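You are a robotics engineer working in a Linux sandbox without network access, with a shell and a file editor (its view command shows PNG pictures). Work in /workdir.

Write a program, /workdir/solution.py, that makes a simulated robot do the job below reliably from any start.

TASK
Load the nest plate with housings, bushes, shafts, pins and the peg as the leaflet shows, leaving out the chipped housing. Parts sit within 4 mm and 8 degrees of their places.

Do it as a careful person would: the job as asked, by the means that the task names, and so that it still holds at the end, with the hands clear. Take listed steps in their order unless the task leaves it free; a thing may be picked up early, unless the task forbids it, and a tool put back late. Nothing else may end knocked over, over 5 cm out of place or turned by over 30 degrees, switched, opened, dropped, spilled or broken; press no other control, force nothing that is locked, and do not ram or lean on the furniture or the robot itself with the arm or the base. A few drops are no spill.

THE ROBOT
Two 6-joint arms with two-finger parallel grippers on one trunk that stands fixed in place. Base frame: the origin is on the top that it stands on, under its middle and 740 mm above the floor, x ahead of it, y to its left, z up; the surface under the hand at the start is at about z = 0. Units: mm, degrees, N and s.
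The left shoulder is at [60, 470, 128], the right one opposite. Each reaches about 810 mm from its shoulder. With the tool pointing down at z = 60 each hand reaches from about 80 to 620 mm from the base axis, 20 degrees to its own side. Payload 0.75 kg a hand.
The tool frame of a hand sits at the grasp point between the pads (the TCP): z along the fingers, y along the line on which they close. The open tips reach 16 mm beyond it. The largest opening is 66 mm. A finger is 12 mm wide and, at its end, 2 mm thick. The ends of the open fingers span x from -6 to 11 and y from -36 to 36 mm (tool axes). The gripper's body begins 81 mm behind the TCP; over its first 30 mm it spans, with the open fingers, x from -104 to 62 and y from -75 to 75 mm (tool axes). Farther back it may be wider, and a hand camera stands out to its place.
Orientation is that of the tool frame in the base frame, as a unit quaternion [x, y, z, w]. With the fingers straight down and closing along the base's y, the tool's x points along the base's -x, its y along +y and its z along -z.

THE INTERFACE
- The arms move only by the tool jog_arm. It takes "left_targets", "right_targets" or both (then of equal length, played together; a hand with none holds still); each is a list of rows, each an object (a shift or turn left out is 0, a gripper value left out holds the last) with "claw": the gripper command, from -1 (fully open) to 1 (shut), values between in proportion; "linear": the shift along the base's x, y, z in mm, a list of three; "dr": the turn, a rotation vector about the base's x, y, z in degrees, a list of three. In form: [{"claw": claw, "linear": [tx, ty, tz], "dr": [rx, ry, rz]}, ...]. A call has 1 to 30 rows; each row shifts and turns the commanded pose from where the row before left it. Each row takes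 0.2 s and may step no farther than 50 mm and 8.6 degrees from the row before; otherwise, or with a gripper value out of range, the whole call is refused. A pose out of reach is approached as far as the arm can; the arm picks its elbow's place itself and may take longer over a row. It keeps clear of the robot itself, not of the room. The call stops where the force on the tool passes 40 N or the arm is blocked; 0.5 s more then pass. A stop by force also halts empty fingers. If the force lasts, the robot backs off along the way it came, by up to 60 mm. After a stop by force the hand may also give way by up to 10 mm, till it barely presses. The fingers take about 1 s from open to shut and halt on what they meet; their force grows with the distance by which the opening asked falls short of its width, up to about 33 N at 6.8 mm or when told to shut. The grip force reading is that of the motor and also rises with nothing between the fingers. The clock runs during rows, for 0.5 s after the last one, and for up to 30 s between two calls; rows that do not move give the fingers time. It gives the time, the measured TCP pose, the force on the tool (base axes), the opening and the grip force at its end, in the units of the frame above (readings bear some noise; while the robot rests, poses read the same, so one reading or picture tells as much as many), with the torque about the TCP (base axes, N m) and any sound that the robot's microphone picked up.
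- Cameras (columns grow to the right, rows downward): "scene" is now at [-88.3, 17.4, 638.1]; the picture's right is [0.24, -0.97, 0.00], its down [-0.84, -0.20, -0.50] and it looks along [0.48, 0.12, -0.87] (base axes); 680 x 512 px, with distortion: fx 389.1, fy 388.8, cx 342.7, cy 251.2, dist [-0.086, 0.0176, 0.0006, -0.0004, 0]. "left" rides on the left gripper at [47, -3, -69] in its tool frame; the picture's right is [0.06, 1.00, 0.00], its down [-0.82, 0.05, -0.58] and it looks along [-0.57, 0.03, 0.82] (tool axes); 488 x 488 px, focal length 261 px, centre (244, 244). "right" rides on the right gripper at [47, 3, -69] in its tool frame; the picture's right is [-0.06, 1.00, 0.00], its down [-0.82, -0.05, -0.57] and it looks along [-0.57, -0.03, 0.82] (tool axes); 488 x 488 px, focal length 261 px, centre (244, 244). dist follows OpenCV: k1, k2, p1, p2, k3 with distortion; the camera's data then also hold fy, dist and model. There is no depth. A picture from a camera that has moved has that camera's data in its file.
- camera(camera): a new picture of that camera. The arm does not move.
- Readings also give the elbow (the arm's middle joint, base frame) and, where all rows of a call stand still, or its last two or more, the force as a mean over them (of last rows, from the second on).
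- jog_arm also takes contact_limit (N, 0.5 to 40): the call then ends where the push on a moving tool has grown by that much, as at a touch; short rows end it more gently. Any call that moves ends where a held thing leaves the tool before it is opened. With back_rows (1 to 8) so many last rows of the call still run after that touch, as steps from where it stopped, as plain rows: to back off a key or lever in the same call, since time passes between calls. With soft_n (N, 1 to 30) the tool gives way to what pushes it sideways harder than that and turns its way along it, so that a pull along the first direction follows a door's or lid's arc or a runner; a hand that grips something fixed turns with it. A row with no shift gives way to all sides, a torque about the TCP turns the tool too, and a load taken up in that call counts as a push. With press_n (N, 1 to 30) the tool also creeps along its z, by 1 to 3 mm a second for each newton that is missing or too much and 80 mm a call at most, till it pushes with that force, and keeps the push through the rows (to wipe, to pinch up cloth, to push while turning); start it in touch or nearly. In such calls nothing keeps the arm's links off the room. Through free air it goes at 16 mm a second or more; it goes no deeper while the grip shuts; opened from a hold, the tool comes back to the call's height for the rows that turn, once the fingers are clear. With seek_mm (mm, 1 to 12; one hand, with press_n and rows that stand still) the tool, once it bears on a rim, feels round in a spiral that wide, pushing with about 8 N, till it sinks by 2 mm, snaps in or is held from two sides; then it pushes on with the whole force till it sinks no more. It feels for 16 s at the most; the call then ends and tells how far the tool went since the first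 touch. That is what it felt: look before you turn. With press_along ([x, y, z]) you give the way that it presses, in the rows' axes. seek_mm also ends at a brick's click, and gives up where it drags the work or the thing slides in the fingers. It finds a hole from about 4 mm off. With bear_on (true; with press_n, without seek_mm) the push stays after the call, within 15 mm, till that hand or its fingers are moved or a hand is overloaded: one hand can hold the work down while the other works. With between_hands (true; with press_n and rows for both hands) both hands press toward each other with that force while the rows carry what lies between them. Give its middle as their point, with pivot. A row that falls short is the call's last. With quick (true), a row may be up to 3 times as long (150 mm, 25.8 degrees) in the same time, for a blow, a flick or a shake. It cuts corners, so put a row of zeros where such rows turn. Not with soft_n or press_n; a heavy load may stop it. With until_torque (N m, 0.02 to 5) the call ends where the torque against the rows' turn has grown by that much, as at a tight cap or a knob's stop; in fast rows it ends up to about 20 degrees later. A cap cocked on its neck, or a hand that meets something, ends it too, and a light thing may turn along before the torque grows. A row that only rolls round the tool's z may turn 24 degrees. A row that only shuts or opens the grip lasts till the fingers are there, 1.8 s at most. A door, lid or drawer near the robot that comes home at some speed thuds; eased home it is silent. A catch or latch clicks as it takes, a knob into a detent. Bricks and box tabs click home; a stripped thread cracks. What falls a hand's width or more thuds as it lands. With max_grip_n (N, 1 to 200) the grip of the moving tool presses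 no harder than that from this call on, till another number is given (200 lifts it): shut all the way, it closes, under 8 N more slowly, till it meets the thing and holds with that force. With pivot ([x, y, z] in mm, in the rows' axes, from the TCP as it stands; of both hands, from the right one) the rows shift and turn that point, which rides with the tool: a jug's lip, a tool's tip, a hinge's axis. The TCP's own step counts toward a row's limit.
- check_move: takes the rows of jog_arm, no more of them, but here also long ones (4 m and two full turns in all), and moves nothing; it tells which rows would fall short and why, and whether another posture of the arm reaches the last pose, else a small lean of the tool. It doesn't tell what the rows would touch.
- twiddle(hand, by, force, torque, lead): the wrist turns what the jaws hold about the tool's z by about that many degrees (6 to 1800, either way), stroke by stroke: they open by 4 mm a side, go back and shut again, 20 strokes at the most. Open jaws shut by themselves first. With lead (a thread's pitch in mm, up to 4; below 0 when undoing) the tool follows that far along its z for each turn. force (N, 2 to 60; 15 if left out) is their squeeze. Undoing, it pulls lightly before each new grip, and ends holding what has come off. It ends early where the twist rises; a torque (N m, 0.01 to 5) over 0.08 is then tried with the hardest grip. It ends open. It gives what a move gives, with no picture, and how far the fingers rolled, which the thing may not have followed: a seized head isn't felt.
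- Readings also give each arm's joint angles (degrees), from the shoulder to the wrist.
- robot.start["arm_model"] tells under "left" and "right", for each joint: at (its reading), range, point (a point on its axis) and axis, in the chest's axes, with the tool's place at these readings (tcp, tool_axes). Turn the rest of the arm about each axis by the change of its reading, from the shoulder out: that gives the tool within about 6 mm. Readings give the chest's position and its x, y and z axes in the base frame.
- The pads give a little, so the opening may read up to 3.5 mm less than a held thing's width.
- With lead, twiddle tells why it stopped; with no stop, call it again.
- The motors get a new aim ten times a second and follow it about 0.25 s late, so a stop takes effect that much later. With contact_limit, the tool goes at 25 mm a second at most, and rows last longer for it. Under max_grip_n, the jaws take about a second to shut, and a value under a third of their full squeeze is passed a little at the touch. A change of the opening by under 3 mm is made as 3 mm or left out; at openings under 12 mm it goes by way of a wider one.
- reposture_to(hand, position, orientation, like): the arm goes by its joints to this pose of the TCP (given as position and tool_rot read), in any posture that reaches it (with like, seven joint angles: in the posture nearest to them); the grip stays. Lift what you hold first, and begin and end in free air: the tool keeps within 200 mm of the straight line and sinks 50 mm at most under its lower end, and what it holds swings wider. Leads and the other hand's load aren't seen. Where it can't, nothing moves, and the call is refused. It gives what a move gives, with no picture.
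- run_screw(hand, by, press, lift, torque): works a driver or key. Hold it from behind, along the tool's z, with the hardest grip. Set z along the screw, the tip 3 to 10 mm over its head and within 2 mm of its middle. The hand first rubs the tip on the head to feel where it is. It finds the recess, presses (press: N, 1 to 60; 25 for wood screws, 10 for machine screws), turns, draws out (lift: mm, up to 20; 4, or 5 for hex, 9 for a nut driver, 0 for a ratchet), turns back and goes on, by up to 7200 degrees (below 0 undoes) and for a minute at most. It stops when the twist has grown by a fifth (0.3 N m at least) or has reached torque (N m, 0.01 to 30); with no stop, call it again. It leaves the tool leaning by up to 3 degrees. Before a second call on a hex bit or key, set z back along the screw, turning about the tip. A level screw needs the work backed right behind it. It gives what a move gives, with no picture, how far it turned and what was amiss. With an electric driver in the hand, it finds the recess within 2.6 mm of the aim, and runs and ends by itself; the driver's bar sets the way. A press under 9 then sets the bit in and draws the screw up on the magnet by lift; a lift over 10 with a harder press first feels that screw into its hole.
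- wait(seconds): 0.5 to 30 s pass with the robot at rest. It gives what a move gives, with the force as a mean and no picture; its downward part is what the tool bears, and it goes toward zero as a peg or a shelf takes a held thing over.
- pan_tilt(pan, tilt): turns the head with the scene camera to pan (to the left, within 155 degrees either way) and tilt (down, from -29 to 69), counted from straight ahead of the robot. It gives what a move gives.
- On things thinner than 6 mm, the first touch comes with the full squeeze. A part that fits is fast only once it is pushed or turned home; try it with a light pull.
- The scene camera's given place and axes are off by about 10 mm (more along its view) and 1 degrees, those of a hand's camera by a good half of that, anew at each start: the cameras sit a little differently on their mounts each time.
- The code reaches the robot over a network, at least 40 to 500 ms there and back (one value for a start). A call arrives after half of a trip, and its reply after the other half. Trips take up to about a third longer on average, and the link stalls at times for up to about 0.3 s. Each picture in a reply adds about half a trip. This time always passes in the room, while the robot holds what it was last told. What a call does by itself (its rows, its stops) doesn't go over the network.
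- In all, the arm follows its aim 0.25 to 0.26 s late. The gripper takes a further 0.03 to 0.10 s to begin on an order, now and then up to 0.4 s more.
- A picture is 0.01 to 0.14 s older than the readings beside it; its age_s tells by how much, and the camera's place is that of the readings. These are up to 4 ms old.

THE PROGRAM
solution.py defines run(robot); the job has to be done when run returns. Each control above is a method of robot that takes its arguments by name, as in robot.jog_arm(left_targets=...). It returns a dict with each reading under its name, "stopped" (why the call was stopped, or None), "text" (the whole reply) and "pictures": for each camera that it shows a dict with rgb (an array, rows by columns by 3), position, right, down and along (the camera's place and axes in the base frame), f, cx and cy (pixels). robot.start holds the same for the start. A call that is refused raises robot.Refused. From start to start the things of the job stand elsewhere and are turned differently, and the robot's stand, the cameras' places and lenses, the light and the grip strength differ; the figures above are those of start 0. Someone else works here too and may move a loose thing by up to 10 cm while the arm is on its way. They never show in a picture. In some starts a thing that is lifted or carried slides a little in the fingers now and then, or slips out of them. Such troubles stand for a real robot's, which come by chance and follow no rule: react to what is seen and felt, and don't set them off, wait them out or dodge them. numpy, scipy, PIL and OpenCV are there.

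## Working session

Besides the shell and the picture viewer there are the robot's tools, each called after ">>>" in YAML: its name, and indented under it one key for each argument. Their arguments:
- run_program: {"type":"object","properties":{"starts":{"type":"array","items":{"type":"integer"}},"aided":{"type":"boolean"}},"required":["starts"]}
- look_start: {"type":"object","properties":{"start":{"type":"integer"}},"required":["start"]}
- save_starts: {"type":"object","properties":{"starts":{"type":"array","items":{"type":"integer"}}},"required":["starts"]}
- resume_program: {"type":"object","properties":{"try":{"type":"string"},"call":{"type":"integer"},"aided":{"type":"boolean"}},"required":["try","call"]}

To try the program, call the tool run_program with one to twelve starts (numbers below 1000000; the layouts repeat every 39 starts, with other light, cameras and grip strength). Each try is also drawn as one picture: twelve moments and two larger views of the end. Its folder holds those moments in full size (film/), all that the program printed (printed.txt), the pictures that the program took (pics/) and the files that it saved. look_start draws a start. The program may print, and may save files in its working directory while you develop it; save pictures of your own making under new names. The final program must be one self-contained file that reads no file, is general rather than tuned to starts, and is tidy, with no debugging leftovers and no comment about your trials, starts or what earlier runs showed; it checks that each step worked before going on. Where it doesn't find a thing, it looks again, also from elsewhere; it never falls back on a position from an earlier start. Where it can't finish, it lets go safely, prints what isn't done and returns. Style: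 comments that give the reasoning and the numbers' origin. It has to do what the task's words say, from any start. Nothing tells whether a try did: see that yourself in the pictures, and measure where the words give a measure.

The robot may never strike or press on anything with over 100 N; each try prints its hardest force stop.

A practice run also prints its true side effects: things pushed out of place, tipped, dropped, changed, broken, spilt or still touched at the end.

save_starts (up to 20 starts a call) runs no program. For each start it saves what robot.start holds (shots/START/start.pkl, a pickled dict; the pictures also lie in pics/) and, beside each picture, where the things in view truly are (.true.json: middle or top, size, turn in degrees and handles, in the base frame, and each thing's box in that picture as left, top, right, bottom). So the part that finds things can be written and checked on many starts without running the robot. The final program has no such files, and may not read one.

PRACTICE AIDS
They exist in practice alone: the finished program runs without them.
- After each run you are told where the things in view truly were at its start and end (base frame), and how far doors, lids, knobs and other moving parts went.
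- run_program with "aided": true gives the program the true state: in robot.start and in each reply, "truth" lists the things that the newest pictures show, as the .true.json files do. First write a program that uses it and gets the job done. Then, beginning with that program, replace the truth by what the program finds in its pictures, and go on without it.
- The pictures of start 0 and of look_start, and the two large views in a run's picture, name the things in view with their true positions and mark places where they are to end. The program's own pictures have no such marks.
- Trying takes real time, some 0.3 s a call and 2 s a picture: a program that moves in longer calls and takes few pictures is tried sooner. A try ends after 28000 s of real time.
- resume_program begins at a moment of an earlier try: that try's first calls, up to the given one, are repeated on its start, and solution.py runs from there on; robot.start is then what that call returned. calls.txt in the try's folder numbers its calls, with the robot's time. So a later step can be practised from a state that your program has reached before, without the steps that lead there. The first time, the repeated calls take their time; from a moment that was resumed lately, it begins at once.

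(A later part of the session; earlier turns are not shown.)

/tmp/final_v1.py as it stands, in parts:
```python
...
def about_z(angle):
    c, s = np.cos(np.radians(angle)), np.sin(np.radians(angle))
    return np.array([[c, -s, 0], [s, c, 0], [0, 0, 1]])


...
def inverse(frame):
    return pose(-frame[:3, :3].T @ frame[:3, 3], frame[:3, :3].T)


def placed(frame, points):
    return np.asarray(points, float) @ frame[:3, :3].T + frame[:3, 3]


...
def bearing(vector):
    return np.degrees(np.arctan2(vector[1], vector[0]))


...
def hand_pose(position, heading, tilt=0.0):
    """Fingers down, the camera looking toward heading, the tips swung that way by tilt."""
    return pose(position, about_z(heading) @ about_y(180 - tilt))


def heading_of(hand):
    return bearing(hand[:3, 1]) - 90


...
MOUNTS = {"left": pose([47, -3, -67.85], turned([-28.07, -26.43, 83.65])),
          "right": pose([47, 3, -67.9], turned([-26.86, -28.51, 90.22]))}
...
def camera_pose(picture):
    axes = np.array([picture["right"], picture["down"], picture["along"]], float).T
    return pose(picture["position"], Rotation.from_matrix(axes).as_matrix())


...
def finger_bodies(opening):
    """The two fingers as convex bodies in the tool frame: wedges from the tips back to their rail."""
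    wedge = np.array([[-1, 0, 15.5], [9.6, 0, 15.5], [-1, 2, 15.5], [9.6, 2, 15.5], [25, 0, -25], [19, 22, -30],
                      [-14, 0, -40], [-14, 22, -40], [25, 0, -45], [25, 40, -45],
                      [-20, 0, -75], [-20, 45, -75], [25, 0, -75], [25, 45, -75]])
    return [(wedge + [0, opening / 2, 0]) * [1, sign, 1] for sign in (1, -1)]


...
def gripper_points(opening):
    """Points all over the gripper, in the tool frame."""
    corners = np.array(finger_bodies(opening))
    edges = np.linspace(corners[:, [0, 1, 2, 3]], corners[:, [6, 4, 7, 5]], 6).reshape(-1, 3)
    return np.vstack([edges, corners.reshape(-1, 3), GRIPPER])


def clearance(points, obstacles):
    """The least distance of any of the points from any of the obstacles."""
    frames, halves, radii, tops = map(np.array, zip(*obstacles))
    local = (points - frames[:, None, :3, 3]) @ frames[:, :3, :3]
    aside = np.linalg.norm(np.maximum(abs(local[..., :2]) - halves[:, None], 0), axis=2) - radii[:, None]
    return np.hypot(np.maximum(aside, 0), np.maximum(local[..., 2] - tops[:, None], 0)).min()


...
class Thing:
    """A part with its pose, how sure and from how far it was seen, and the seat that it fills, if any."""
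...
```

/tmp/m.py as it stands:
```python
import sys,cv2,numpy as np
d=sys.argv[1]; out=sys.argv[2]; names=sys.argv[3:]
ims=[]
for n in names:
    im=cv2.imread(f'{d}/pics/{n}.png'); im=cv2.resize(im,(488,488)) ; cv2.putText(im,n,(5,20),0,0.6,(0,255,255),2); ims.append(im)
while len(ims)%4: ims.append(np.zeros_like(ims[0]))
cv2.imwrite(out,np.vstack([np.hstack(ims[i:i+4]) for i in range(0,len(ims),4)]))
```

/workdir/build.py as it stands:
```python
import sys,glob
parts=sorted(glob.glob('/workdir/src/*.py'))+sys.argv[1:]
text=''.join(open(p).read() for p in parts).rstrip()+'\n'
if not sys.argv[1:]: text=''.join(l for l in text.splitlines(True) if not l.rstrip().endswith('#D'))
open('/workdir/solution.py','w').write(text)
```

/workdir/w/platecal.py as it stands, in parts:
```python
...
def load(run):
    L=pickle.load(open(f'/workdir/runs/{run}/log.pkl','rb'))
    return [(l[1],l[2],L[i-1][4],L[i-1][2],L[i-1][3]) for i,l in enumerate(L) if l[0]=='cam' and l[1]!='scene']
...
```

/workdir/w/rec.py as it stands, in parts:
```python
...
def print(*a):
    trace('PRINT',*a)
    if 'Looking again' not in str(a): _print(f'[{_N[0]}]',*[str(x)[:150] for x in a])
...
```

```bash
cd /workdir && sed -n 1800,2074p solution.py
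```

```text
        # Straight up and slowly at first, as a shaft stands 15 mm deep in its rack.
        arm.move(shifted(arm.tool, 22 * UP), 8, free=False)

    def shove(self, thing, plan):
        """Push a lying part out of a tight place. It may roll on, so it counts as missing."""
        arm = plan.arm
        self.travel(arm, hovering(plan.pick), OPEN / 8)
        arm.set_fingers(0)
        self.descend(arm, PAD, placed(plan.pick, PAD) + 25 * UP, 1.0)
        arm.move(shifted(arm.tool, (plan.pick - arm.tool)[2, 3] * UP), 6, free=False)
        thing.frame = shifted(thing.frame, (plan.place - plan.pick)[:3, 3])
        self.mishap, self.troubled = thing.middle, True
        self.miss(thing)
        arm.move(plan.place, 3, free=False)
        arm.move(hovering(arm.tool))

    # ---- placing

    def sight_seat(self, view, kind, seat):
        """Measure a seat anew, by the part that has its hole or else by the plate; None if that is not seen."""
        plate = self.bench.plate
        if seat.host:
            host = seat.host.kind
            seat.host.frame = standing(*seat.host.frame[:2, 3], Plate.TOP + LEVELS[host][0], yaw_of(seat.host.frame))
            found = fit([view], seated_shape(host), seat.host.frame,
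                        [2, 2, 0.3, 0.05, 0.05, 2 if host.period else 0.01])
            if found.support < 0.5:
                return None
            seat.host.frame = found.frame
            return seat_on(plate, kind, seat.nest, seat.host)
        view = view.without([body for thing in self.bench.things for body in thing.bodies])
        if kind is PEG:
            shape, centre = Socket(), pose(Plate.SOCKET)
        else:
            shape, centre = Plate([nest for nest in Plate.NESTS if not self.bench.in_nest(nest)]), pose()
        found = fit([view], shape, plate @ centre, [2, 2, 0.3, 0.1, 0.1, 0.3], (5, 3, 2, 2))
        return seat_on(found.frame @ inverse(centre), kind, seat.nest, None) if found.support > 0.6 else None

    def sight_load(self, arm, shape):
        """Measure how the part sits in the fingers now; returns the rest of the picture."""
        kind = self.load.kind
        if not self.holds(arm):
            raise Setback(f"a {kind.name} slipped out of the fingers")
        view, guess = arm.look(), arm.tool @ self.taken
        # In the fingers a part mostly slides down and swings about the closing line, if it moves at all.
        # For one that was taken lying, down has been ahead as well.
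        pivot = inverse(guess) @ standing(*placed(arm.tool, PAD), heading_of(arm.tool))
        slides = range(0, int(kind.height - kind.grip) + 7, 3)
        found = best_fit([view], shape, [shifted(guess, -slide * UP) for slide in slides],
                         [2 if self.load.astray else 0.5, 0.5, 4, 0.4, 3, 1.5], (6, 3, 2, 2), pivot)
        if found.support < 0.5:
            # It may also roll along the pads. So loose a fit has to match much better to be believed.
            rolls = [guess @ pivot @ standing(ahead, 0, 0, yaw) @ inverse(pivot)
                     for ahead in (-8, -4, 0, 4, 8) for yaw in (-12, 0, 12)]
            rolled = best_fit([view], shape, rolls, [4, 0.5, 4, 0.4, 3, 10], (8, 6, 3, 2, 2), pivot)
            found = rolled if rolled.support > 0.8 else found
        if found.support > 0.5:
            self.held = inverse(arm.tool) @ found.frame
        return view.without(kind.shape.bodies_at(arm.tool @ self.held), 3)

    def sight_both(self, arm, seat):
        """Measure the held part and its seat in one picture, so that the arm's errors cancel."""
        kind = self.load.kind
        return self.sight_seat(self.sight_load(arm, BUSH_TOP if kind is BUSH else kind.shape), kind, seat)

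    def plunge(self, arm, aim, level, tolerance):
        """Lower the held part's foot to a level; False if something holds it up by more than the tolerance.

        The soft arm presses with about 1 N for each mm that it stays short. The chamfers are too
        rough to guide a part in, so one that bears on a rim is led round in small circles till it drops.
        """
        foot = self.held[:3, 3]
        arm.move(shifted(arm.swung(foot, aim), (level - placed(arm.tool, foot)[2]) * UP), 4, free=False)
        if placed(arm.tool, foot)[2] > level + 3.5:
            # Pressing drifts the foot away from the arm, so the circles begin on the near side.
            ring = [aim + 2 * about_z(heading_of(arm.tool) + angle)[:, 0] for angle in range(180, 901, 45)]
            arm.follow([arm.swung(foot, spot) for spot in ring + [aim]], free=False)
        return placed(arm.tool, foot)[2] < level + tolerance

    def insert(self, arm, seat, offset):
        """Line the part up over the mouth, aside by an offset, and lower it; returns the seat and if it went in."""
        kind = self.load.kind
        for height in (30, 14):
            tool = aligned(arm.tool, self.held, seat.frame, kind.period)
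            arm.move(shifted(tool, (seat.mouth + height - seat.frame[2, 3]) * UP))
            seat = self.sight_both(arm, seat) or seat
        foot, aim = self.held[:3, 3], seat.frame[:3, 3] + about_z(heading_of(arm.tool)) @ np.r_[offset, 0]
        self.descend(arm, foot, np.r_[aim[:2], seat.mouth + 6], 0.6)
        # The fingertips stay above the mouth, so a bush, whose flange they reach past, drops the last of the way.
        tips = placed(arm.tool, np.vstack(finger_bodies(arm.width)))[:, 2].min() - placed(arm.tool, foot)[2]
        bottom = max(aim[2] - 1, seat.mouth + 1 - tips)
        # In stages, as a bush has a ledge 7.6 mm down its bore.
        for level in [level for level in (seat.mouth - 7, seat.mouth - 15) if level > bottom + 3] + [bottom]:
            # Where it is the seat itself that stops a part, the arm's height may be 4 mm off besides.
            if not self.plunge(arm, aim, level, 6 if level < aim[2] else 3.5):
                arm.move(shifted(arm.tool, (seat.mouth + 8 - placed(arm.tool, foot)[2]) * UP), 8, free=False)
                return seat, False
        return seat, True

    def release(self, arm):
        """Let go where the part stands, and return a picture of it from above."""
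        self.load.frame = arm.tool @ self.held
        arm.set_fingers(opening_for(arm.width + 1.5))
        arm.move(shifted(arm.tool, 25 * UP), 10)
        if self.roomy(hovering(arm.tool)):
            arm.opening = OPEN
        arm.move(hovering(arm.tool))
        return arm.look()

    def note_seated(self, thing, seat):
        thing.frame = standing(*thing.frame[:2, 3], seat.frame[2, 3], yaw_of(thing.frame))
        thing.seat, thing.astray, thing.whole, self.reviewed = seat.nest, False, True, False
        self.bench.things.append(thing)

    def seat_load(self, plan, seat):
        """Carry the held part to its seat, put it in, and see that it is home."""
        arm, thing, kind = plan.arm, self.load, self.load.kind
        self.travel(arm, above(aligned(plan.place, self.held, seat.frame, kind.period), seat.frame[2, 3]))
        sighted = self.sight_both(arm, seat)
        if seat.host and not sighted and not self.reviewed:
            raise Setback(f"the {seat.host.kind.name} in {seat.nest} is not as it was left")
        seat = sighted or seat
        # The circles find a hole from 1.6 mm off; the offsets double that.
        for offset in ((0, 0), (0, 0), (-2, 0), (2, 0), (0, 2), (0, -2)):
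            seat, inside = self.insert(arm, seat, offset)
            if inside:
                break
        else:
            raise Setback(f"a {kind.name} would not go into {seat.nest}")
        view = self.release(arm)
        seat = self.sight_seat(view.without(kind.shape.bodies_at(seat.frame), 3), kind, seat) or seat
        frame = seen_in(self.bench, [view], kind, seat)
        if frame is None:
            raise Setback(f"a {kind.name} does not seem to sit in {seat.nest}")
        thing.frame, self.load = frame, None
        self.note_seated(thing, seat)

    def set_down(self, plan):
        """Put the held part on the bare bench. Unless it is then seen to stand, it counts as missing."""
        arm, thing, kind = plan.arm, self.load, self.load.kind
        self.travel(arm, above(plan.place, lowest_point(thing, plan.place @ self.held)))
        arm.move(shifted(plan.place, (28 - lowest_point(thing, plan.place @ self.held)) * UP))
        self.sight_load(arm, kind.shape)
        upright = lean_of(plan.place @ self.taken) < 15
        tool = aligned(arm.tool, self.held, arm.tool @ self.held, 0) if upright else arm.tool
        arm.move(shifted(tool, (10 - lowest_point(thing, tool @ self.held)) * UP))
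        # 2.5 mm cover the error of the height, and press with as many newtons at most.
        arm.move(shifted(arm.tool, (-2.5 - lowest_point(thing, arm.tool @ self.held)) * UP), 4, free=False)
        view = self.bench.masked(self.release(arm), kind)
        frame, sureness = measure(view, kind, kind.shape, standing(*thing.frame[:2, 3], 0, yaw_of(thing.frame)))
        self.load = None
        if upright and sureness > SURE:
            thing.frame, thing.rating, thing.astray = frame, sureness, False
            thing.distance = np.linalg.norm(thing.middle - view.eye)
            self.bench.things.append(thing)
        else:
            self.mishap = thing.middle
            self.miss(thing)

    # ---- the steps

    def recover(self):
        """A move did not end as planned. A part that is still held is set down; any other is to be looked for."""
        arm, thing = self.working, self.load
        self.troubled = True
        if self.holds(arm):
            arm.set_fingers(0)  # emptied fingers take a second to shut
        if self.holds(arm):
            plans = (plan_aside(self.bench, arm, thing, self.held, arm.width, tilt)
                     for tilt in (polar(arm, arm.tool)[4], 0, 20))
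            plan = next((plan for plan in plans if plan.arm), None)
            if not plan:
                raise Setback(f"there is no room to set a {thing.kind.name} down")
            self.set_down(plan)
            return
        if arm.opening == 0:
            thing.frame = arm.tool @ self.held
        self.load, self.mishap = None, thing.middle
        self.miss(thing)
        arm.move(hovering(arm.tool))

    def carry(self, arm, thing, seat):
        thing.setbacks += 1
        plan = self.approach(arm, thing, seat)
        self.pick(thing, plan)
        if seat.nest:
            self.seat_load(plan, seat)
        else:
            self.set_down(plan)
            thing.setbacks = 0

    def move_one(self, things):
        """Bring one of these parts on. One that has gone astray comes first, as it may be in the others' way."""
        fallen = [thing for thing in things if lean_of(thing.frame) > FALLEN]
        upright = [thing for thing in things if thing not in fallen]
        for thing in fallen:
            if (plan := plan_righting(self.bench, self.arms, thing)).arm:
                self.pick(thing, plan)
                return self.set_down(plan)
        for group in filter(None, ([thing for thing in upright if thing.astray], upright)):
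            if move := next_move(self.bench, self.arms, group, open_seats(self.bench, group[0].kind)):
                return self.carry(*move)
        for thing in fallen:
            if (plan := plan_shove(self.bench, self.arms, thing)).arm:
                return self.shove(thing, plan)
        for thing in fallen or upright:
            self.miss(thing)
        raise Setback(f"no hand can get at a {things[0].kind.name}")

    def advance(self, kind):
        """Make the next move of that kind's step; False if no such part is to be found."""
        if not self.lacking(kind):
            self.mishap = None
        if self.lacking(kind) and kind not in self.searched:
            self.search(kind)
        elif self.candidates(kind):
            self.move_one(self.candidates(kind))
        else:
            return False
        return True

    def to_do(self):
        """What the plate still lacks, in the leaflet's order."""
        filled = [(thing.kind, thing.seat) for thing in self.bench.things] if self.bench else []
        return [(kind, nest) for kind, (_, nests) in STEPS.items() for nest in nests if (kind, nest) not in filled]

    def work(self):
        """Do the most urgent thing, over and over, until all is done or 40 of them bring no progress."""
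        least, tries, ready = len(self.to_do()), 0, False
        while tries < 40:
            try:
                if not ready:
                    tries += 13  # setting up gets three tries
                    self.set_up()
                    tries, ready = 0, True
                elif self.load:
                    self.recover()
                elif self.bumped:
                    self.survey_from_head()
                elif self.missing:
                    self.hunt(*self.missing.pop(0))
                elif self.troubled or not (self.to_do() or self.reviewed):
                    self.review()
                elif not self.to_do() or not self.advance(self.to_do()[0][0]):
                    return
            except TROUBLES as setback:
                print(f"Looking again: {setback}.")
                if self.working:
                    self.working.shunned.append(self.working.tool)
                    self.bumped |= "force" in str(self.working.stopped) or "blocked" in str(self.working.stopped)
            tries = 0 if len(self.to_do()) < least else tries + 1
            least = min(least, len(self.to_do()))

    def finish(self):
        """Put down what is held, take the hands away, and say how things stand."""
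        for _ in range(3):
            try:
                if self.load:
                    self.recover()
                self.park()
                break
            except TROUBLES as setback:
                print(f"While clearing up: {setback}.")
        for kind, nest in self.to_do():
            print(f"Not done: no {kind.name} is seated in {nest}.")
        if not self.to_do():
            print("The plate is loaded." if self.reviewed else "The plate is loaded, but could not be looked over.")


def run(robot):
    job = Job(robot)
    try:
        job.work()
    finally:
        job.finish()
```

```bash
cd /workdir && ls runs | grep -E "start(16|55|94|133|211|250|289)$"; cat w/rec.py; cat w/drop.py; cat w/state.py | head -60; ls w; ls runs/029_start403/pics | grep png | tr '\n' ' ' | cut -c1-1200
```

```text
016_start16
026_start211
import pickle, time, traceback
_N=[0];_LOG=[];_OUT=[]
_print=print
def trace(*a):
    _OUT.append(' '.join([f'[{_N[0]}]']+[np.array2string(np.asarray(x),precision=1,suppress_small=True) if isinstance(x,np.ndarray) else (f'{x:.2f}' if isinstance(x,float) else str(x)) for x in a]))
def print(*a):
    trace('PRINT',*a)
    if 'Looking again' not in str(a): _print(f'[{_N[0]}]',*[str(x)[:150] for x in a])
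class _Rec:
    def __init__(s,r): s.r=r;s.start=r.start;s.Refused=r.Refused
    def __getattr__(s,n):
        def call(**k):
            _N[0]+=1;r=getattr(s.r,n)(**k);d=dict(r)
            if d.get('pictures'): d['pictures']={c:dict(p,rgb=cv2.imencode('.png',p['rgb'])[1]) for c,p in d['pictures'].items()}
            _LOG.append((n,k,d))
            if r.get('stopped') or 'out of reach' in r['text'] or 'sound' in r['text']: trace('!!',n,r.get('stopped'),[l[:150] for l in r['text'].split('\n') if 'reach' in l or 'sound' in l])
            return r
        return call
_run=run
_look=Arm.look;_VIEWS=[]
def _l(self):
    v=_look(self);_VIEWS.append((_N[0],self.side,v.frame,self.tool,self.width,self.errors));v.n=_N[0];return v
Arm.look=_l
_STATES={};_JOB=[]
_KINDS={k.name:k for k in (GREEN,BLUE,BUSH,SHAFT,PIN,PEG,RACK,STAND)}
def _snap(job):
    b=job.bench
    return copy.deepcopy(dict(arms=[{k:v for k,v in vars(a).items() if k!='robot'} for a in job.arms],working=job.working and job.working.side,head_error=job.head_error,
        plate=b.plate,leaflet=b.leaflet,wall=tuple(b.wall),things=[dict(vars(t),kind=t.kind.name) for t in b.things],
        load=job.load and dict(vars(job.load),kind=job.load.kind.name),hold=(job.taken,job.held,job.mishap),
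        mirages=[(t.kind.name,t.frame) for t in b.mirages],flags=([(k.name,s) for k,s in job.missing],[k.name for k in job.searched],job.troubled,job.reviewed)))
def _restore(job,s):
    for a,d in zip(job.arms,s['arms']): vars(a).update(d)
    job.working={a.side:a for a in job.arms}.get(s['working']);job.head_error=s['head_error']
    job.bench=Bench(s['plate'],s['leaflet'],Obstacle(*s['wall']))
    def mk(d):
        t=Thing(_KINDS[d['kind']],d['frame'],1,1);vars(t).update(d,kind=t.kind);return t
    job.bench.things=[mk(d) for d in s['things']]
    if 'hold' in s: job.load=s['load'] and mk(s['load']);job.taken,job.held,job.mishap=s['hold']
    job.bench.mirages=[Thing(_KINDS[k],f,0,0) for k,f in s.get('mirages',[])]
    if 'flags' in s: m,k,job.troubled,job.reviewed=s['flags'];job.missing=[(_KINDS[a],b) for a,b in m];job.searched={_KINDS[a] for a in k}
_init=Job.__init__
def _i(self,robot): _init(self,robot);_JOB[:]=[self]
Job.__init__=_i
def _wrap(name):
    f=getattr(Job,name)
    def g(self,*a):
        _STATES.setdefault(_N[0],_snap(self));return f(self,*a)
    setattr(Job,name,g)
_wrap('advance');_wrap('recover');_wrap('review')
_HUNTS=[]
_fa=getattr(Bench,'find_astray',None)
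def _f(self,views,kind,spot):
    _HUNTS.append(dict(n=_N[0],views=[v.n for v in views],kind=kind.name,spot=spot,state=_snap(_JOB[0])))
    t=time.process_time();r=_fa(self,views,kind,spot)
    if r: trace('  found',r.middle,'lean',lean_of(r.frame),r.rating,'cpu',time.process_time()-t)
    return r
Bench.find_astray=_f
def run(robot):
    t0=time.time()
    try: _run(_Rec(robot))
    except Exception: _print(traceback.format_exc()[-700:]);trace(traceback.format_exc())
    trace('real',time.time()-t0,'cpu',time.process_time())
    open('trace.txt','w').write('\n'.join(_OUT)+'\n')
    pickle.dump(_HUNTS,open('hunts.pkl','wb'))
    pickle.dump(_STATES,open('states.pkl','wb'))
    pickle.dump((dict(robot.start),_LOG,_VIEWS),open('rec.pkl','wb'))
# dev only: let parts go on purpose, to practise the recovery
_HAZ={'green housing':.002,'blue housing':.002,'bush':.008,'shaft':.012,'pin':.010,'peg':.025};_DROPS=[]
_rng=np.random.default_rng(int(time.time()*1e6)%2**31)
_play=Arm.play;_ARMED=[False]
def _p(self,rows):
    job=_JOB[0]
    if job.holds(self) and _ARMED[0] and any(rows):
        hits=[i for i in range(min(len(rows),26)) if _rng.random()<_HAZ[job.load.kind.name]*(job.load.kind.name not in _DROPS)]
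        if hits:
            i=hits[0];c=1-2*min(self.width+9,66)/OPEN
            part=[dict(r,claw=1) for r in rows[:i]]+[dict(r,claw=c) for r in rows[i:i+3]]
            self.note(self.robot.jog_arm(**{self.side+'_targets':part}))
            self.note(self.robot.jog_arm(**{self.side+'_targets':[{'claw':1},{'claw':1}]}))
            self.command,self.command_known=self.joints-self.lag(self.joints),False
            _DROPS.append(job.load.kind.name);trace('DROP',job.load.kind.name,(self.tool@job.held)[:3,3],self.width)
            raise Setback('injected drop')
    return _play(self,rows)
Arm.play=_p
def _arm(name,before,after):
    f=getattr(Job,name)
    def g(self,*a):
        if before is not None: _ARMED[0]=before
        r=f(self,*a)
        if after is not None: _ARMED[0]=after
        return r
    setattr(Job,name,g)
_arm('pick',False,True);_arm('descend',False,None)
# python3 w/state.py extra.py|- RUN:CALL ...: solution.py that goes on from those states (for resume_program)
import sys,pickle,glob,os,base64
out={}
for a in sys.argv[2:]:
    r,n=a.split(':');n=int(n)
    d=glob.glob(f'/workdir/runs/{r}*')[0]
    S=pickle.load(open(d+'/states.pkl','rb'));assert n in S,sorted(S)
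    calls=[l.split() for l in open(d+'/calls.txt') if l.split() and l.split()[0].isdigit()]
    out[float([c for c in calls if int(c[0])==n][0][1])]=(n,S[n])
os.system('cd /workdir && python3 build.py w/rec.py')
extra=open(sys.argv[1]).read() if sys.argv[1]!='-' else ''
open('/workdir/solution.py','a').write(f'''
import base64
_S=pickle.loads(base64.b64decode({base64.b64encode(pickle.dumps(out))!r}))
def _su(job):
    t=job.robot.start.get("t");n,s=_S[min(_S,key=lambda k:abs(k-t)) if t else list(_S)[0]]
    _N[0]=n;_restore(job,s)
Job.set_up=_su
_note=Arm.note
def _n(self,r):
    if self.side+"_width" in r: _note(self,r)
    else: self.joints=np.zeros(6)
Arm.note=_n
'''+extra)
print(list(out))
R.pkl
a.jpg
ac.pkl
an2.py
armcal.py
armcal2.py
b.jpg
c.jpg
c1.py
c2.py
c3.py
c4.py
c5.py
c6.py
cr.py
craft.py
dev.py
drop.py
ed.py
ex1.py
ex2.py
ex3.py
ex4.py
ex9.py
fing.py
geo.py
geo2.py
geo3.py
geo4.py
hover.pkl
hunts.pkl
hunts.py
jq.py
jq2.py
kin.py
lag.py
lay.png
layouts.py
lf.py
lf2.py
lf3.py
m0.jpg
m1.jpg
m2.jpg
m3.jpg
m4.jpg
mkcraft.py
mont.py
pc.pkl
pg.py
pg2.py
picks.pkl
picks.py
platecal.py
platecal2.py
rec.py
recs.py
replay.py
s1.py
s2.py
s3.py
s4.py
seen.pkl
seen.py
sheet.py
sm.py
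state.py
stub.py
t1.py
t10.py
t11.py
t12.py
t13.py
t14.py
t15.py
t16.py
t17.py
t2.py
t20.py
t21.py
t22.py
t23.py
t24.py
t3.py
t4.py
t5.py
t6.py
t7.py
t8.py
t9.py
top.py
tr.py
views.pkl
vis.py
000_left.png 000_right.png 000_scene.png 005_scene.png 007_left.png 010_left.png 012_left.png 015_left.png 017_left.png 020_left.png 022_right.png 025_right.png 028_right.png 030_right.png 033_right.png 036_right.png 038_scene.png 040_scene.png 042_scene.png 045_left.png 047_left.png 056_left.png 059_left.png 061_left.png 069_left.png 072_left.png 075_left.png 083_left.png 086_left.png 088_left.png 098_left.png 101_left.png 103_left.png 105_left.png 109_left.png 111_left.png 114_left.png 117_left.png 119_left.png 121_left.png 125_left.png 127_left.png 129_left.png 132_left.png 134_left.png 142_left.png 144_left.png 146_left.png 155_left.png 158_left.png 160_left.png 168_left.png 170_left.png 172_left.png 182_left.png 184_left.png 186_left.png 194_left.png 196_left.png 198_left.png 205_left.png 207_left.png 209_left.png 217_left.png 219_left.png 221_left.png 227_left.png 230_left.png 232_left.png 239_left.png 241_left.png 244_left.png 251_left.png 253_left.png 258_right.png 260_right.png 268_right.png 270_right.png 272_right.png 279_right.png 283_left.png 285_left.png 292_left.png 294_left.png 296_left.png 303_left.png 306_right.png 308_right.png 316_right.png 318_right.png 320_righ
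```

```bash
cd /workdir && python3 /tmp/m.py runs/029_start403 /tmp/a.png 005_scene 038_scene 040_scene 045_left 047_left 098_left 101_left 103_left 105_left 109_left 111_left 114_left 117_left 119_left 121_left 125_left; python3 - <<'E'
import json,numpy as np,sys,pickle,glob
import importlib.util
spec=importlib.util.spec_from_file_location('s','/tmp/final_v1.py'); s=importlib.util.module_from_spec(spec); spec.loader.exec_module(s)
for n in (45,47,98,101,103,105,109,111,114,117,119,121,125,127,129,132):
    j=json.load(open(f'runs/029_start403/pics/{n:03d}_left.json'))
    c=s.camera_pose(j); t=c@s.inverse(s.MOUNTS['left'])
    h=s.heading_of(t); tilt=s.bearing([-t[2,2],t[:3,2]@s.about_z(h)[:,0]])
    print(n,'tcp',t[:3,3].round(1),'heading',round(h,1),'tilt',round(tilt,1),'cam',c[:3,3].round(1))
S=pickle.load(open(glob.glob('runs/026_start211/states.pkl')[0],'rb'))
st=S[max(S)]
print(st['plate'][:3,3],[(t['kind'],t['seat'],t['frame'][:3,3].round()) for t in st['things'] if t['kind']=='shaft'])
sh=[t for t in st['things'] if t['kind']=='shaft' and t['seat']=='A3'][0]
ob=s.Thing(s.SHAFT,sh['frame'],1,1).obstacles
for y in range(-80,-55,4):
  tool=s.hand_pose([sh['frame'][0,3]+62,y,20],0,45)
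  fb=s.finger_bodies(39)
  dense=np.vstack([np.linspace(b[:,None],b,12).reshape(-1,3) for b in fb])
  print(y,'model',s.clearance(s.placed(tool,s.gripper_points(39)),ob).round(1),'dense',s.clearance(s.placed(tool,dense),ob).round(1))
E
```

```text
45 tcp [478.3 516.8 110.1] heading 7.6 tilt -0.3 cam [432.8 504.8 178. ]
47 tcp [479.3 514.8  43.7] heading 5.1 tilt 0.4 cam [432.5 504.7 111. ]
98 tcp [374.1 209.6 110.3] heading -31.4 tilt -0.5 cam [331.5 228.7 178.4]
101 tcp [452.3 345.2 111.2] heading -39.1 tilt -0.3 cam [412.2 369.7 179.1]
103 tcp [606.2 396.5 110. ] heading 0.2 tilt 15.3 cam [543.  391.2 162.9]
105 tcp [605.2 396.1  47.5] heading -0.1 tilt 16.1 cam [541.2 391.5  99.5]
109 tcp [591.5 447.2 148.9] heading -76.8 tilt -4.8 cam [578.1 486.4 220.4]
111 tcp [553.9 404.9 148.2] heading -7.7 tilt -2.0 cam [508.8 404.4 217.4]
114 tcp [558.4 354.9 148.2] heading 44.4 tilt 2.6 cam [525.8 316.8 213.8]
117 tcp [603.  485.1 149.1] heading -54.3 tilt -1.9 cam [572.5 518.3 218.3]
119 tcp [582.9 438.6 149.3] heading -2.6 tilt -2.4 cam [538.6 434.1 218.9]
121 tcp [599.9 390.4 149.6] heading 49.2 tilt 2.9 cam [570.  349.7 215. ]
125 tcp [353.8 140.9 149.6] heading -124.5 tilt -4.7 cam [373.5 177.5 221. ]
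127 tcp [300.2 140.4 149.5] heading -54.6 tilt -2.1 cam [269.1 172.8 218.8]
129 tcp [278.6  86.7 148.3] heading 15.6 tilt 0.3 cam [234.2  69.8 215.8]
132 tcp [638.6 436.7 109.9] heading 1.9 tilt 15.4 cam [575.5 429.3 162.7]
[319.03633608 -26.69283005  16.        ] [('shaft', 'A3', array([ 362., -113.,   14.])), ('shaft', 'B2', array([275., -29.,  14.])), ('shaft', 'A1', array([359.,  57.,  14.]))]
-80 model 0.0 dense 0.0
-76 model 0.0 dense 0.0
-72 model 1.1 dense 0.0
-68 model 0.9 dense 0.0
-64 model 0.0 dense 0.0
-60 model 0.0 dense 0.0
-56 model 0.0 dense 0.0
```

View /tmp/a.png

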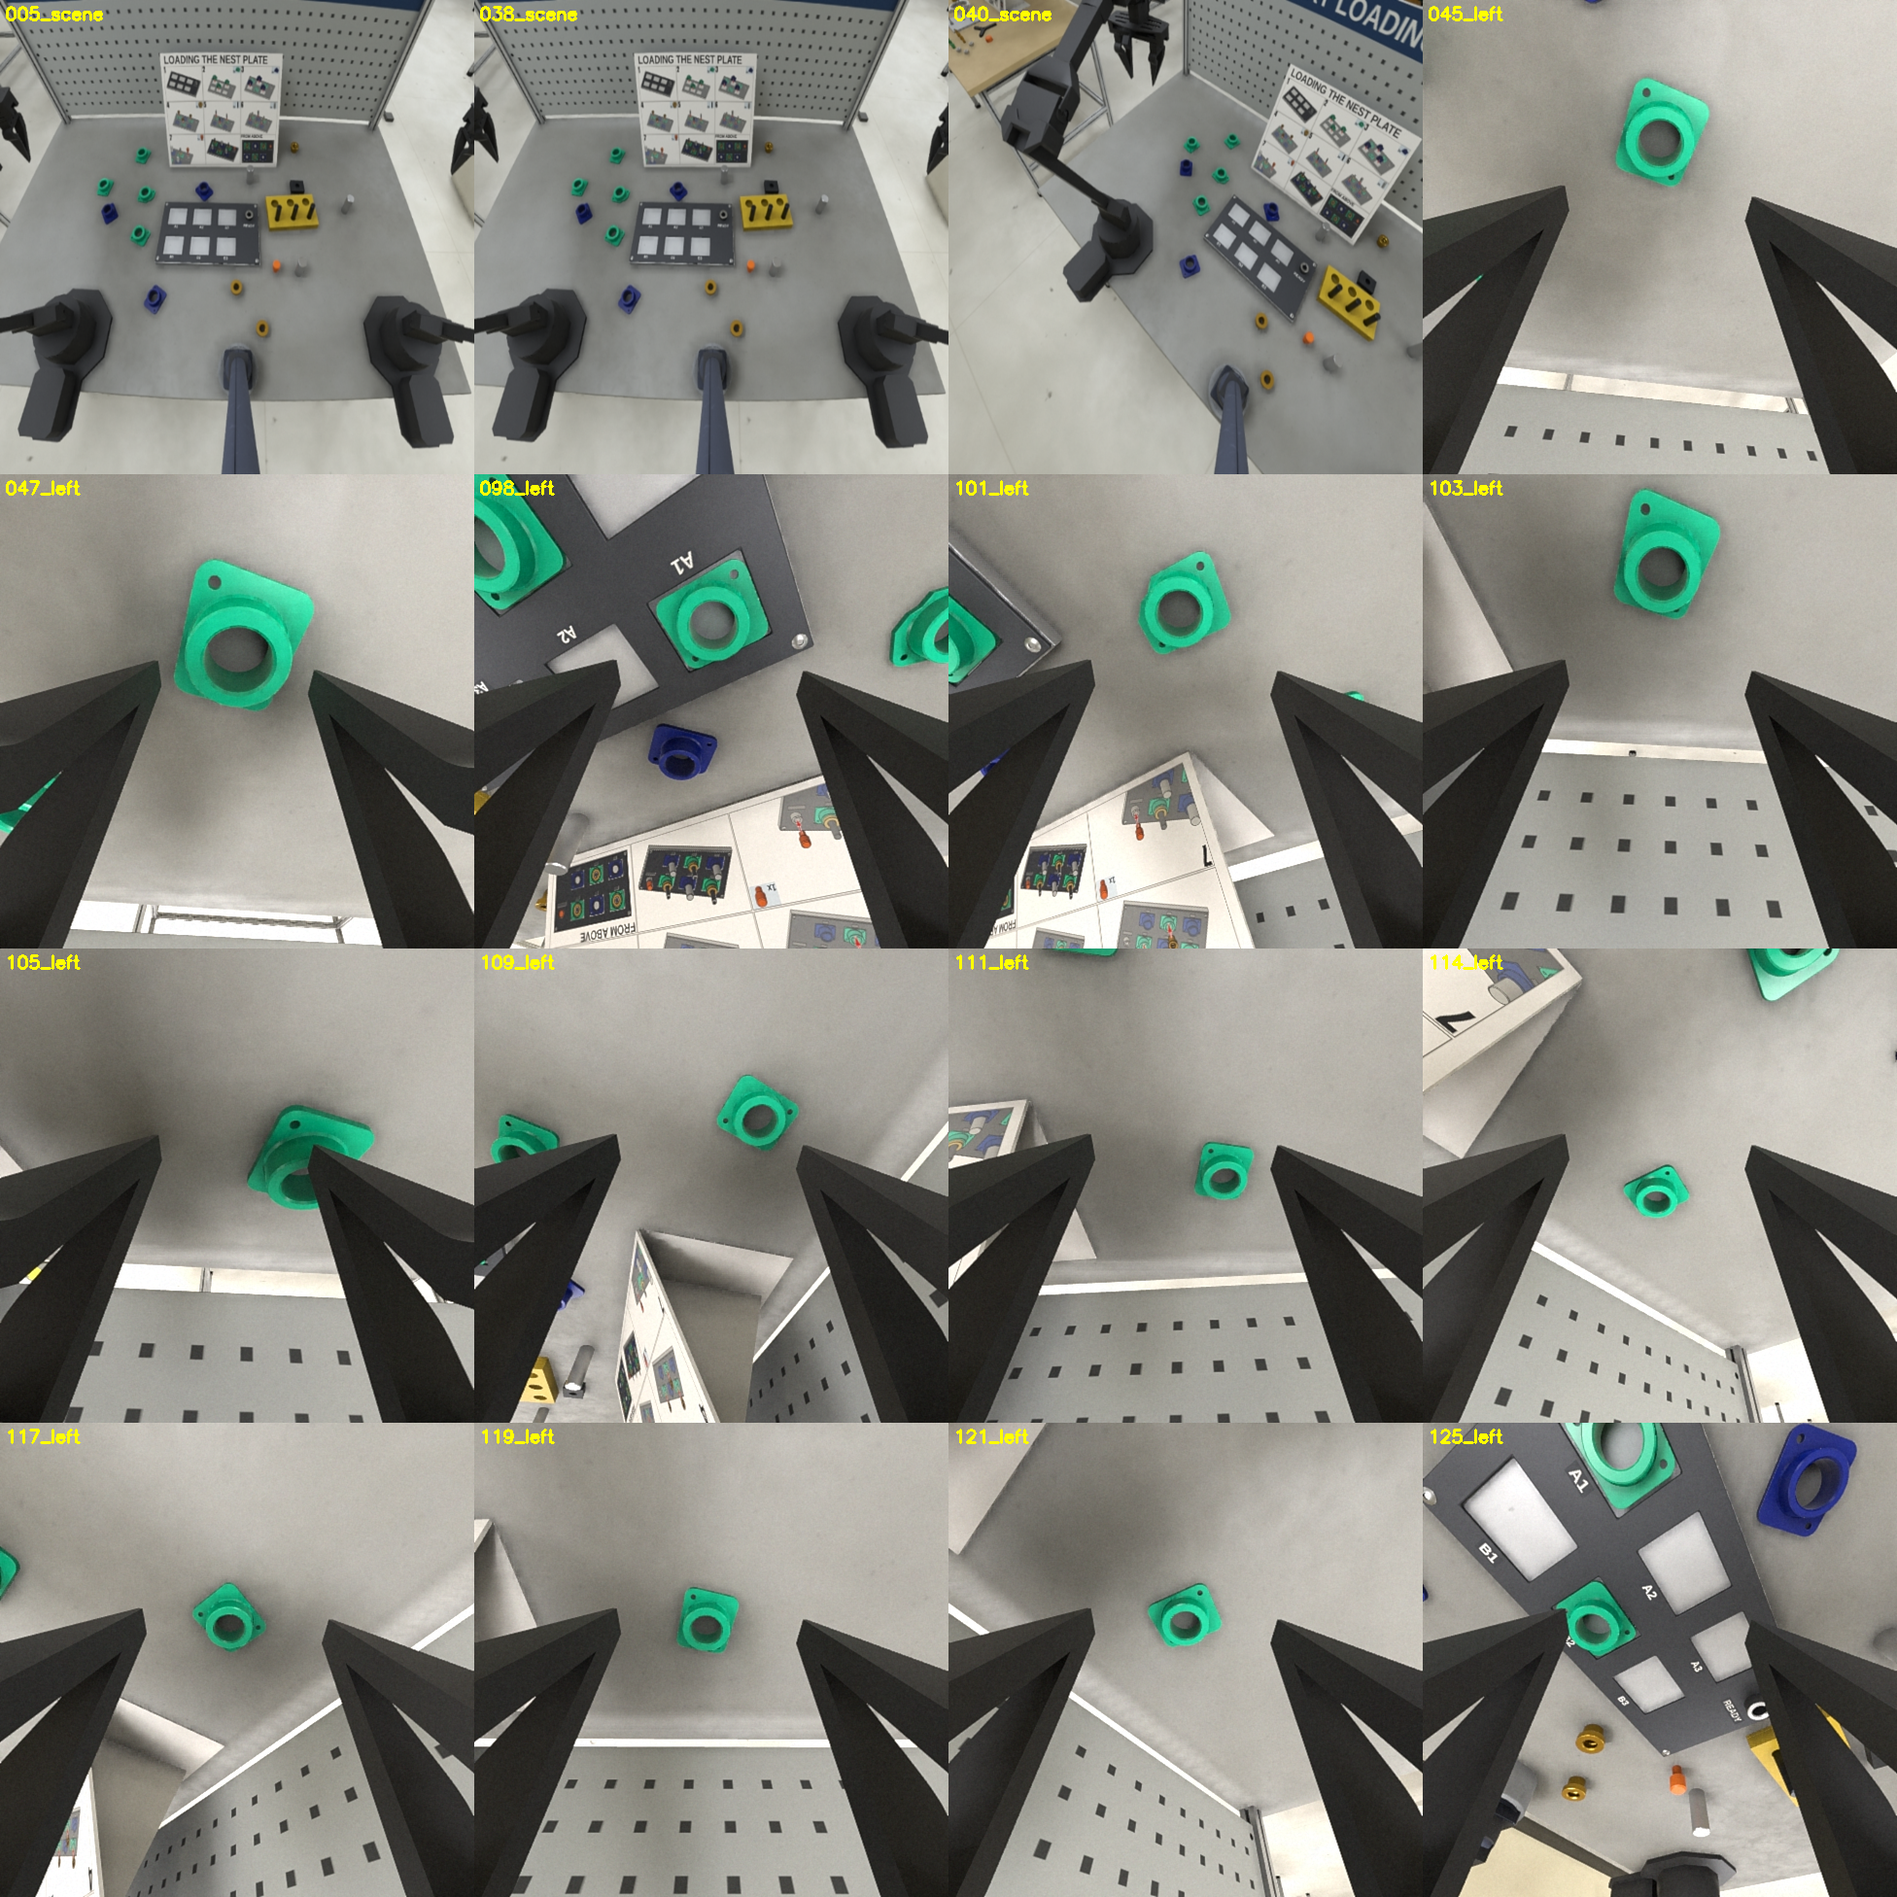

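```bash
cd /workdir && python3 - <<'E'
import json,numpy as np,sys,pickle,glob,os
import importlib.util
spec=importlib.util.spec_from_file_location('s','/tmp/final_v1.py'); s=importlib.util.module_from_spec(spec); spec.loader.exec_module(s)
for p in sorted(glob.glob('runs/029_start403/pics/*.json')):
    n,side=os.path.basename(p)[:-5].split('_')
    if int(n)<150 or side=='scene' or int(n)>345: continue
    j=json.load(open(p))
    c=s.camera_pose(j); t=c@s.inverse(s.MOUNTS[side])
    h=s.heading_of(t); tilt=s.bearing([-t[2,2],t[:3,2]@s.about_z(h)[:,0]])
    if t[2,3]>100: print(n,side,'tcp',t[:3,3].round(),'heading',round(h),'tilt',round(tilt))
E
grep -l "no free way" runs/02[5-8]*/trace.txt; grep -h "no free way\|no room for" runs/02[5-8]*/trace.txt
```

```text
155 left tcp [369.  36. 108.] heading -76 tilt 14
158 left tcp [389. 461. 112.] heading 29 tilt 2
168 left tcp [283.  35. 114.] heading -91 tilt -1
182 left tcp [284.  36. 110.] heading -90 tilt -1
184 left tcp [157. 247. 113.] heading -30 tilt 2
194 left tcp [286. 209. 114.] heading -90 tilt -2
205 left tcp [286. 208. 108.] heading -90 tilt -2
207 left tcp [467. 126. 109.] heading -75 tilt -2
217 left tcp [373. 123. 111.] heading -30 tilt 0
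227 left tcp [373. 122. 111.] heading -31 tilt 2
230 left tcp [178.   1. 110.] heading -76 tilt 0
239 left tcp [374. 212. 121.] heading -45 tilt 0
251 left tcp [375. 211. 109.] heading -45 tilt 0
253 left tcp [ 85. -64. 107.] heading -165 tilt 12
258 right tcp [ 643. -223.  103.] heading 26 tilt 29
268 right tcp [368.  39. 116.] heading 56 tilt 29
279 right tcp [368.  38. 108.] heading 56 tilt 30
283 left tcp [ 86. -70. 106.] heading -75 tilt 0
292 left tcp [287. 123. 118.] heading -60 tilt 0
303 left tcp [285. 124. 110.] heading -61 tilt 1
306 right tcp [ 370. -184.  109.] heading 56 tilt 14
316 right tcp [368.  42. 135.] heading 56 tilt 14
318 right tcp [369.  39. 113.] heading 56 tilt 15
331 right tcp [372.  39. 108.] heading 56 tilt 16
333 right tcp [ 363. -131.  109.] heading 41 tilt 30
343 right tcp [283. 126. 134.] heading 71 tilt 29
345 right tcp [282. 124. 114.] heading 71 tilt 28
runs/025_start151/trace.txt
[111] PRINT Looking again: the right hand has no free way.
[117] PRINT Looking again: the right hand has no free way.
[123] PRINT Looking again: the right hand has no free way.
[129] PRINT Looking again: the right hand has no free way.
[135] PRINT Looking again: the right hand has no free way.
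[141] PRINT Looking again: the right hand has no free way.
[147] PRINT Looking again: the right hand has no free way.
[153] PRINT Looking again: the right hand has no free way.
[159] PRINT Looking again: the right hand has no free way.
[165] PRINT Looking again: the right hand has no free way.
[380] PRINT Looking again: no room for the fingers.
```

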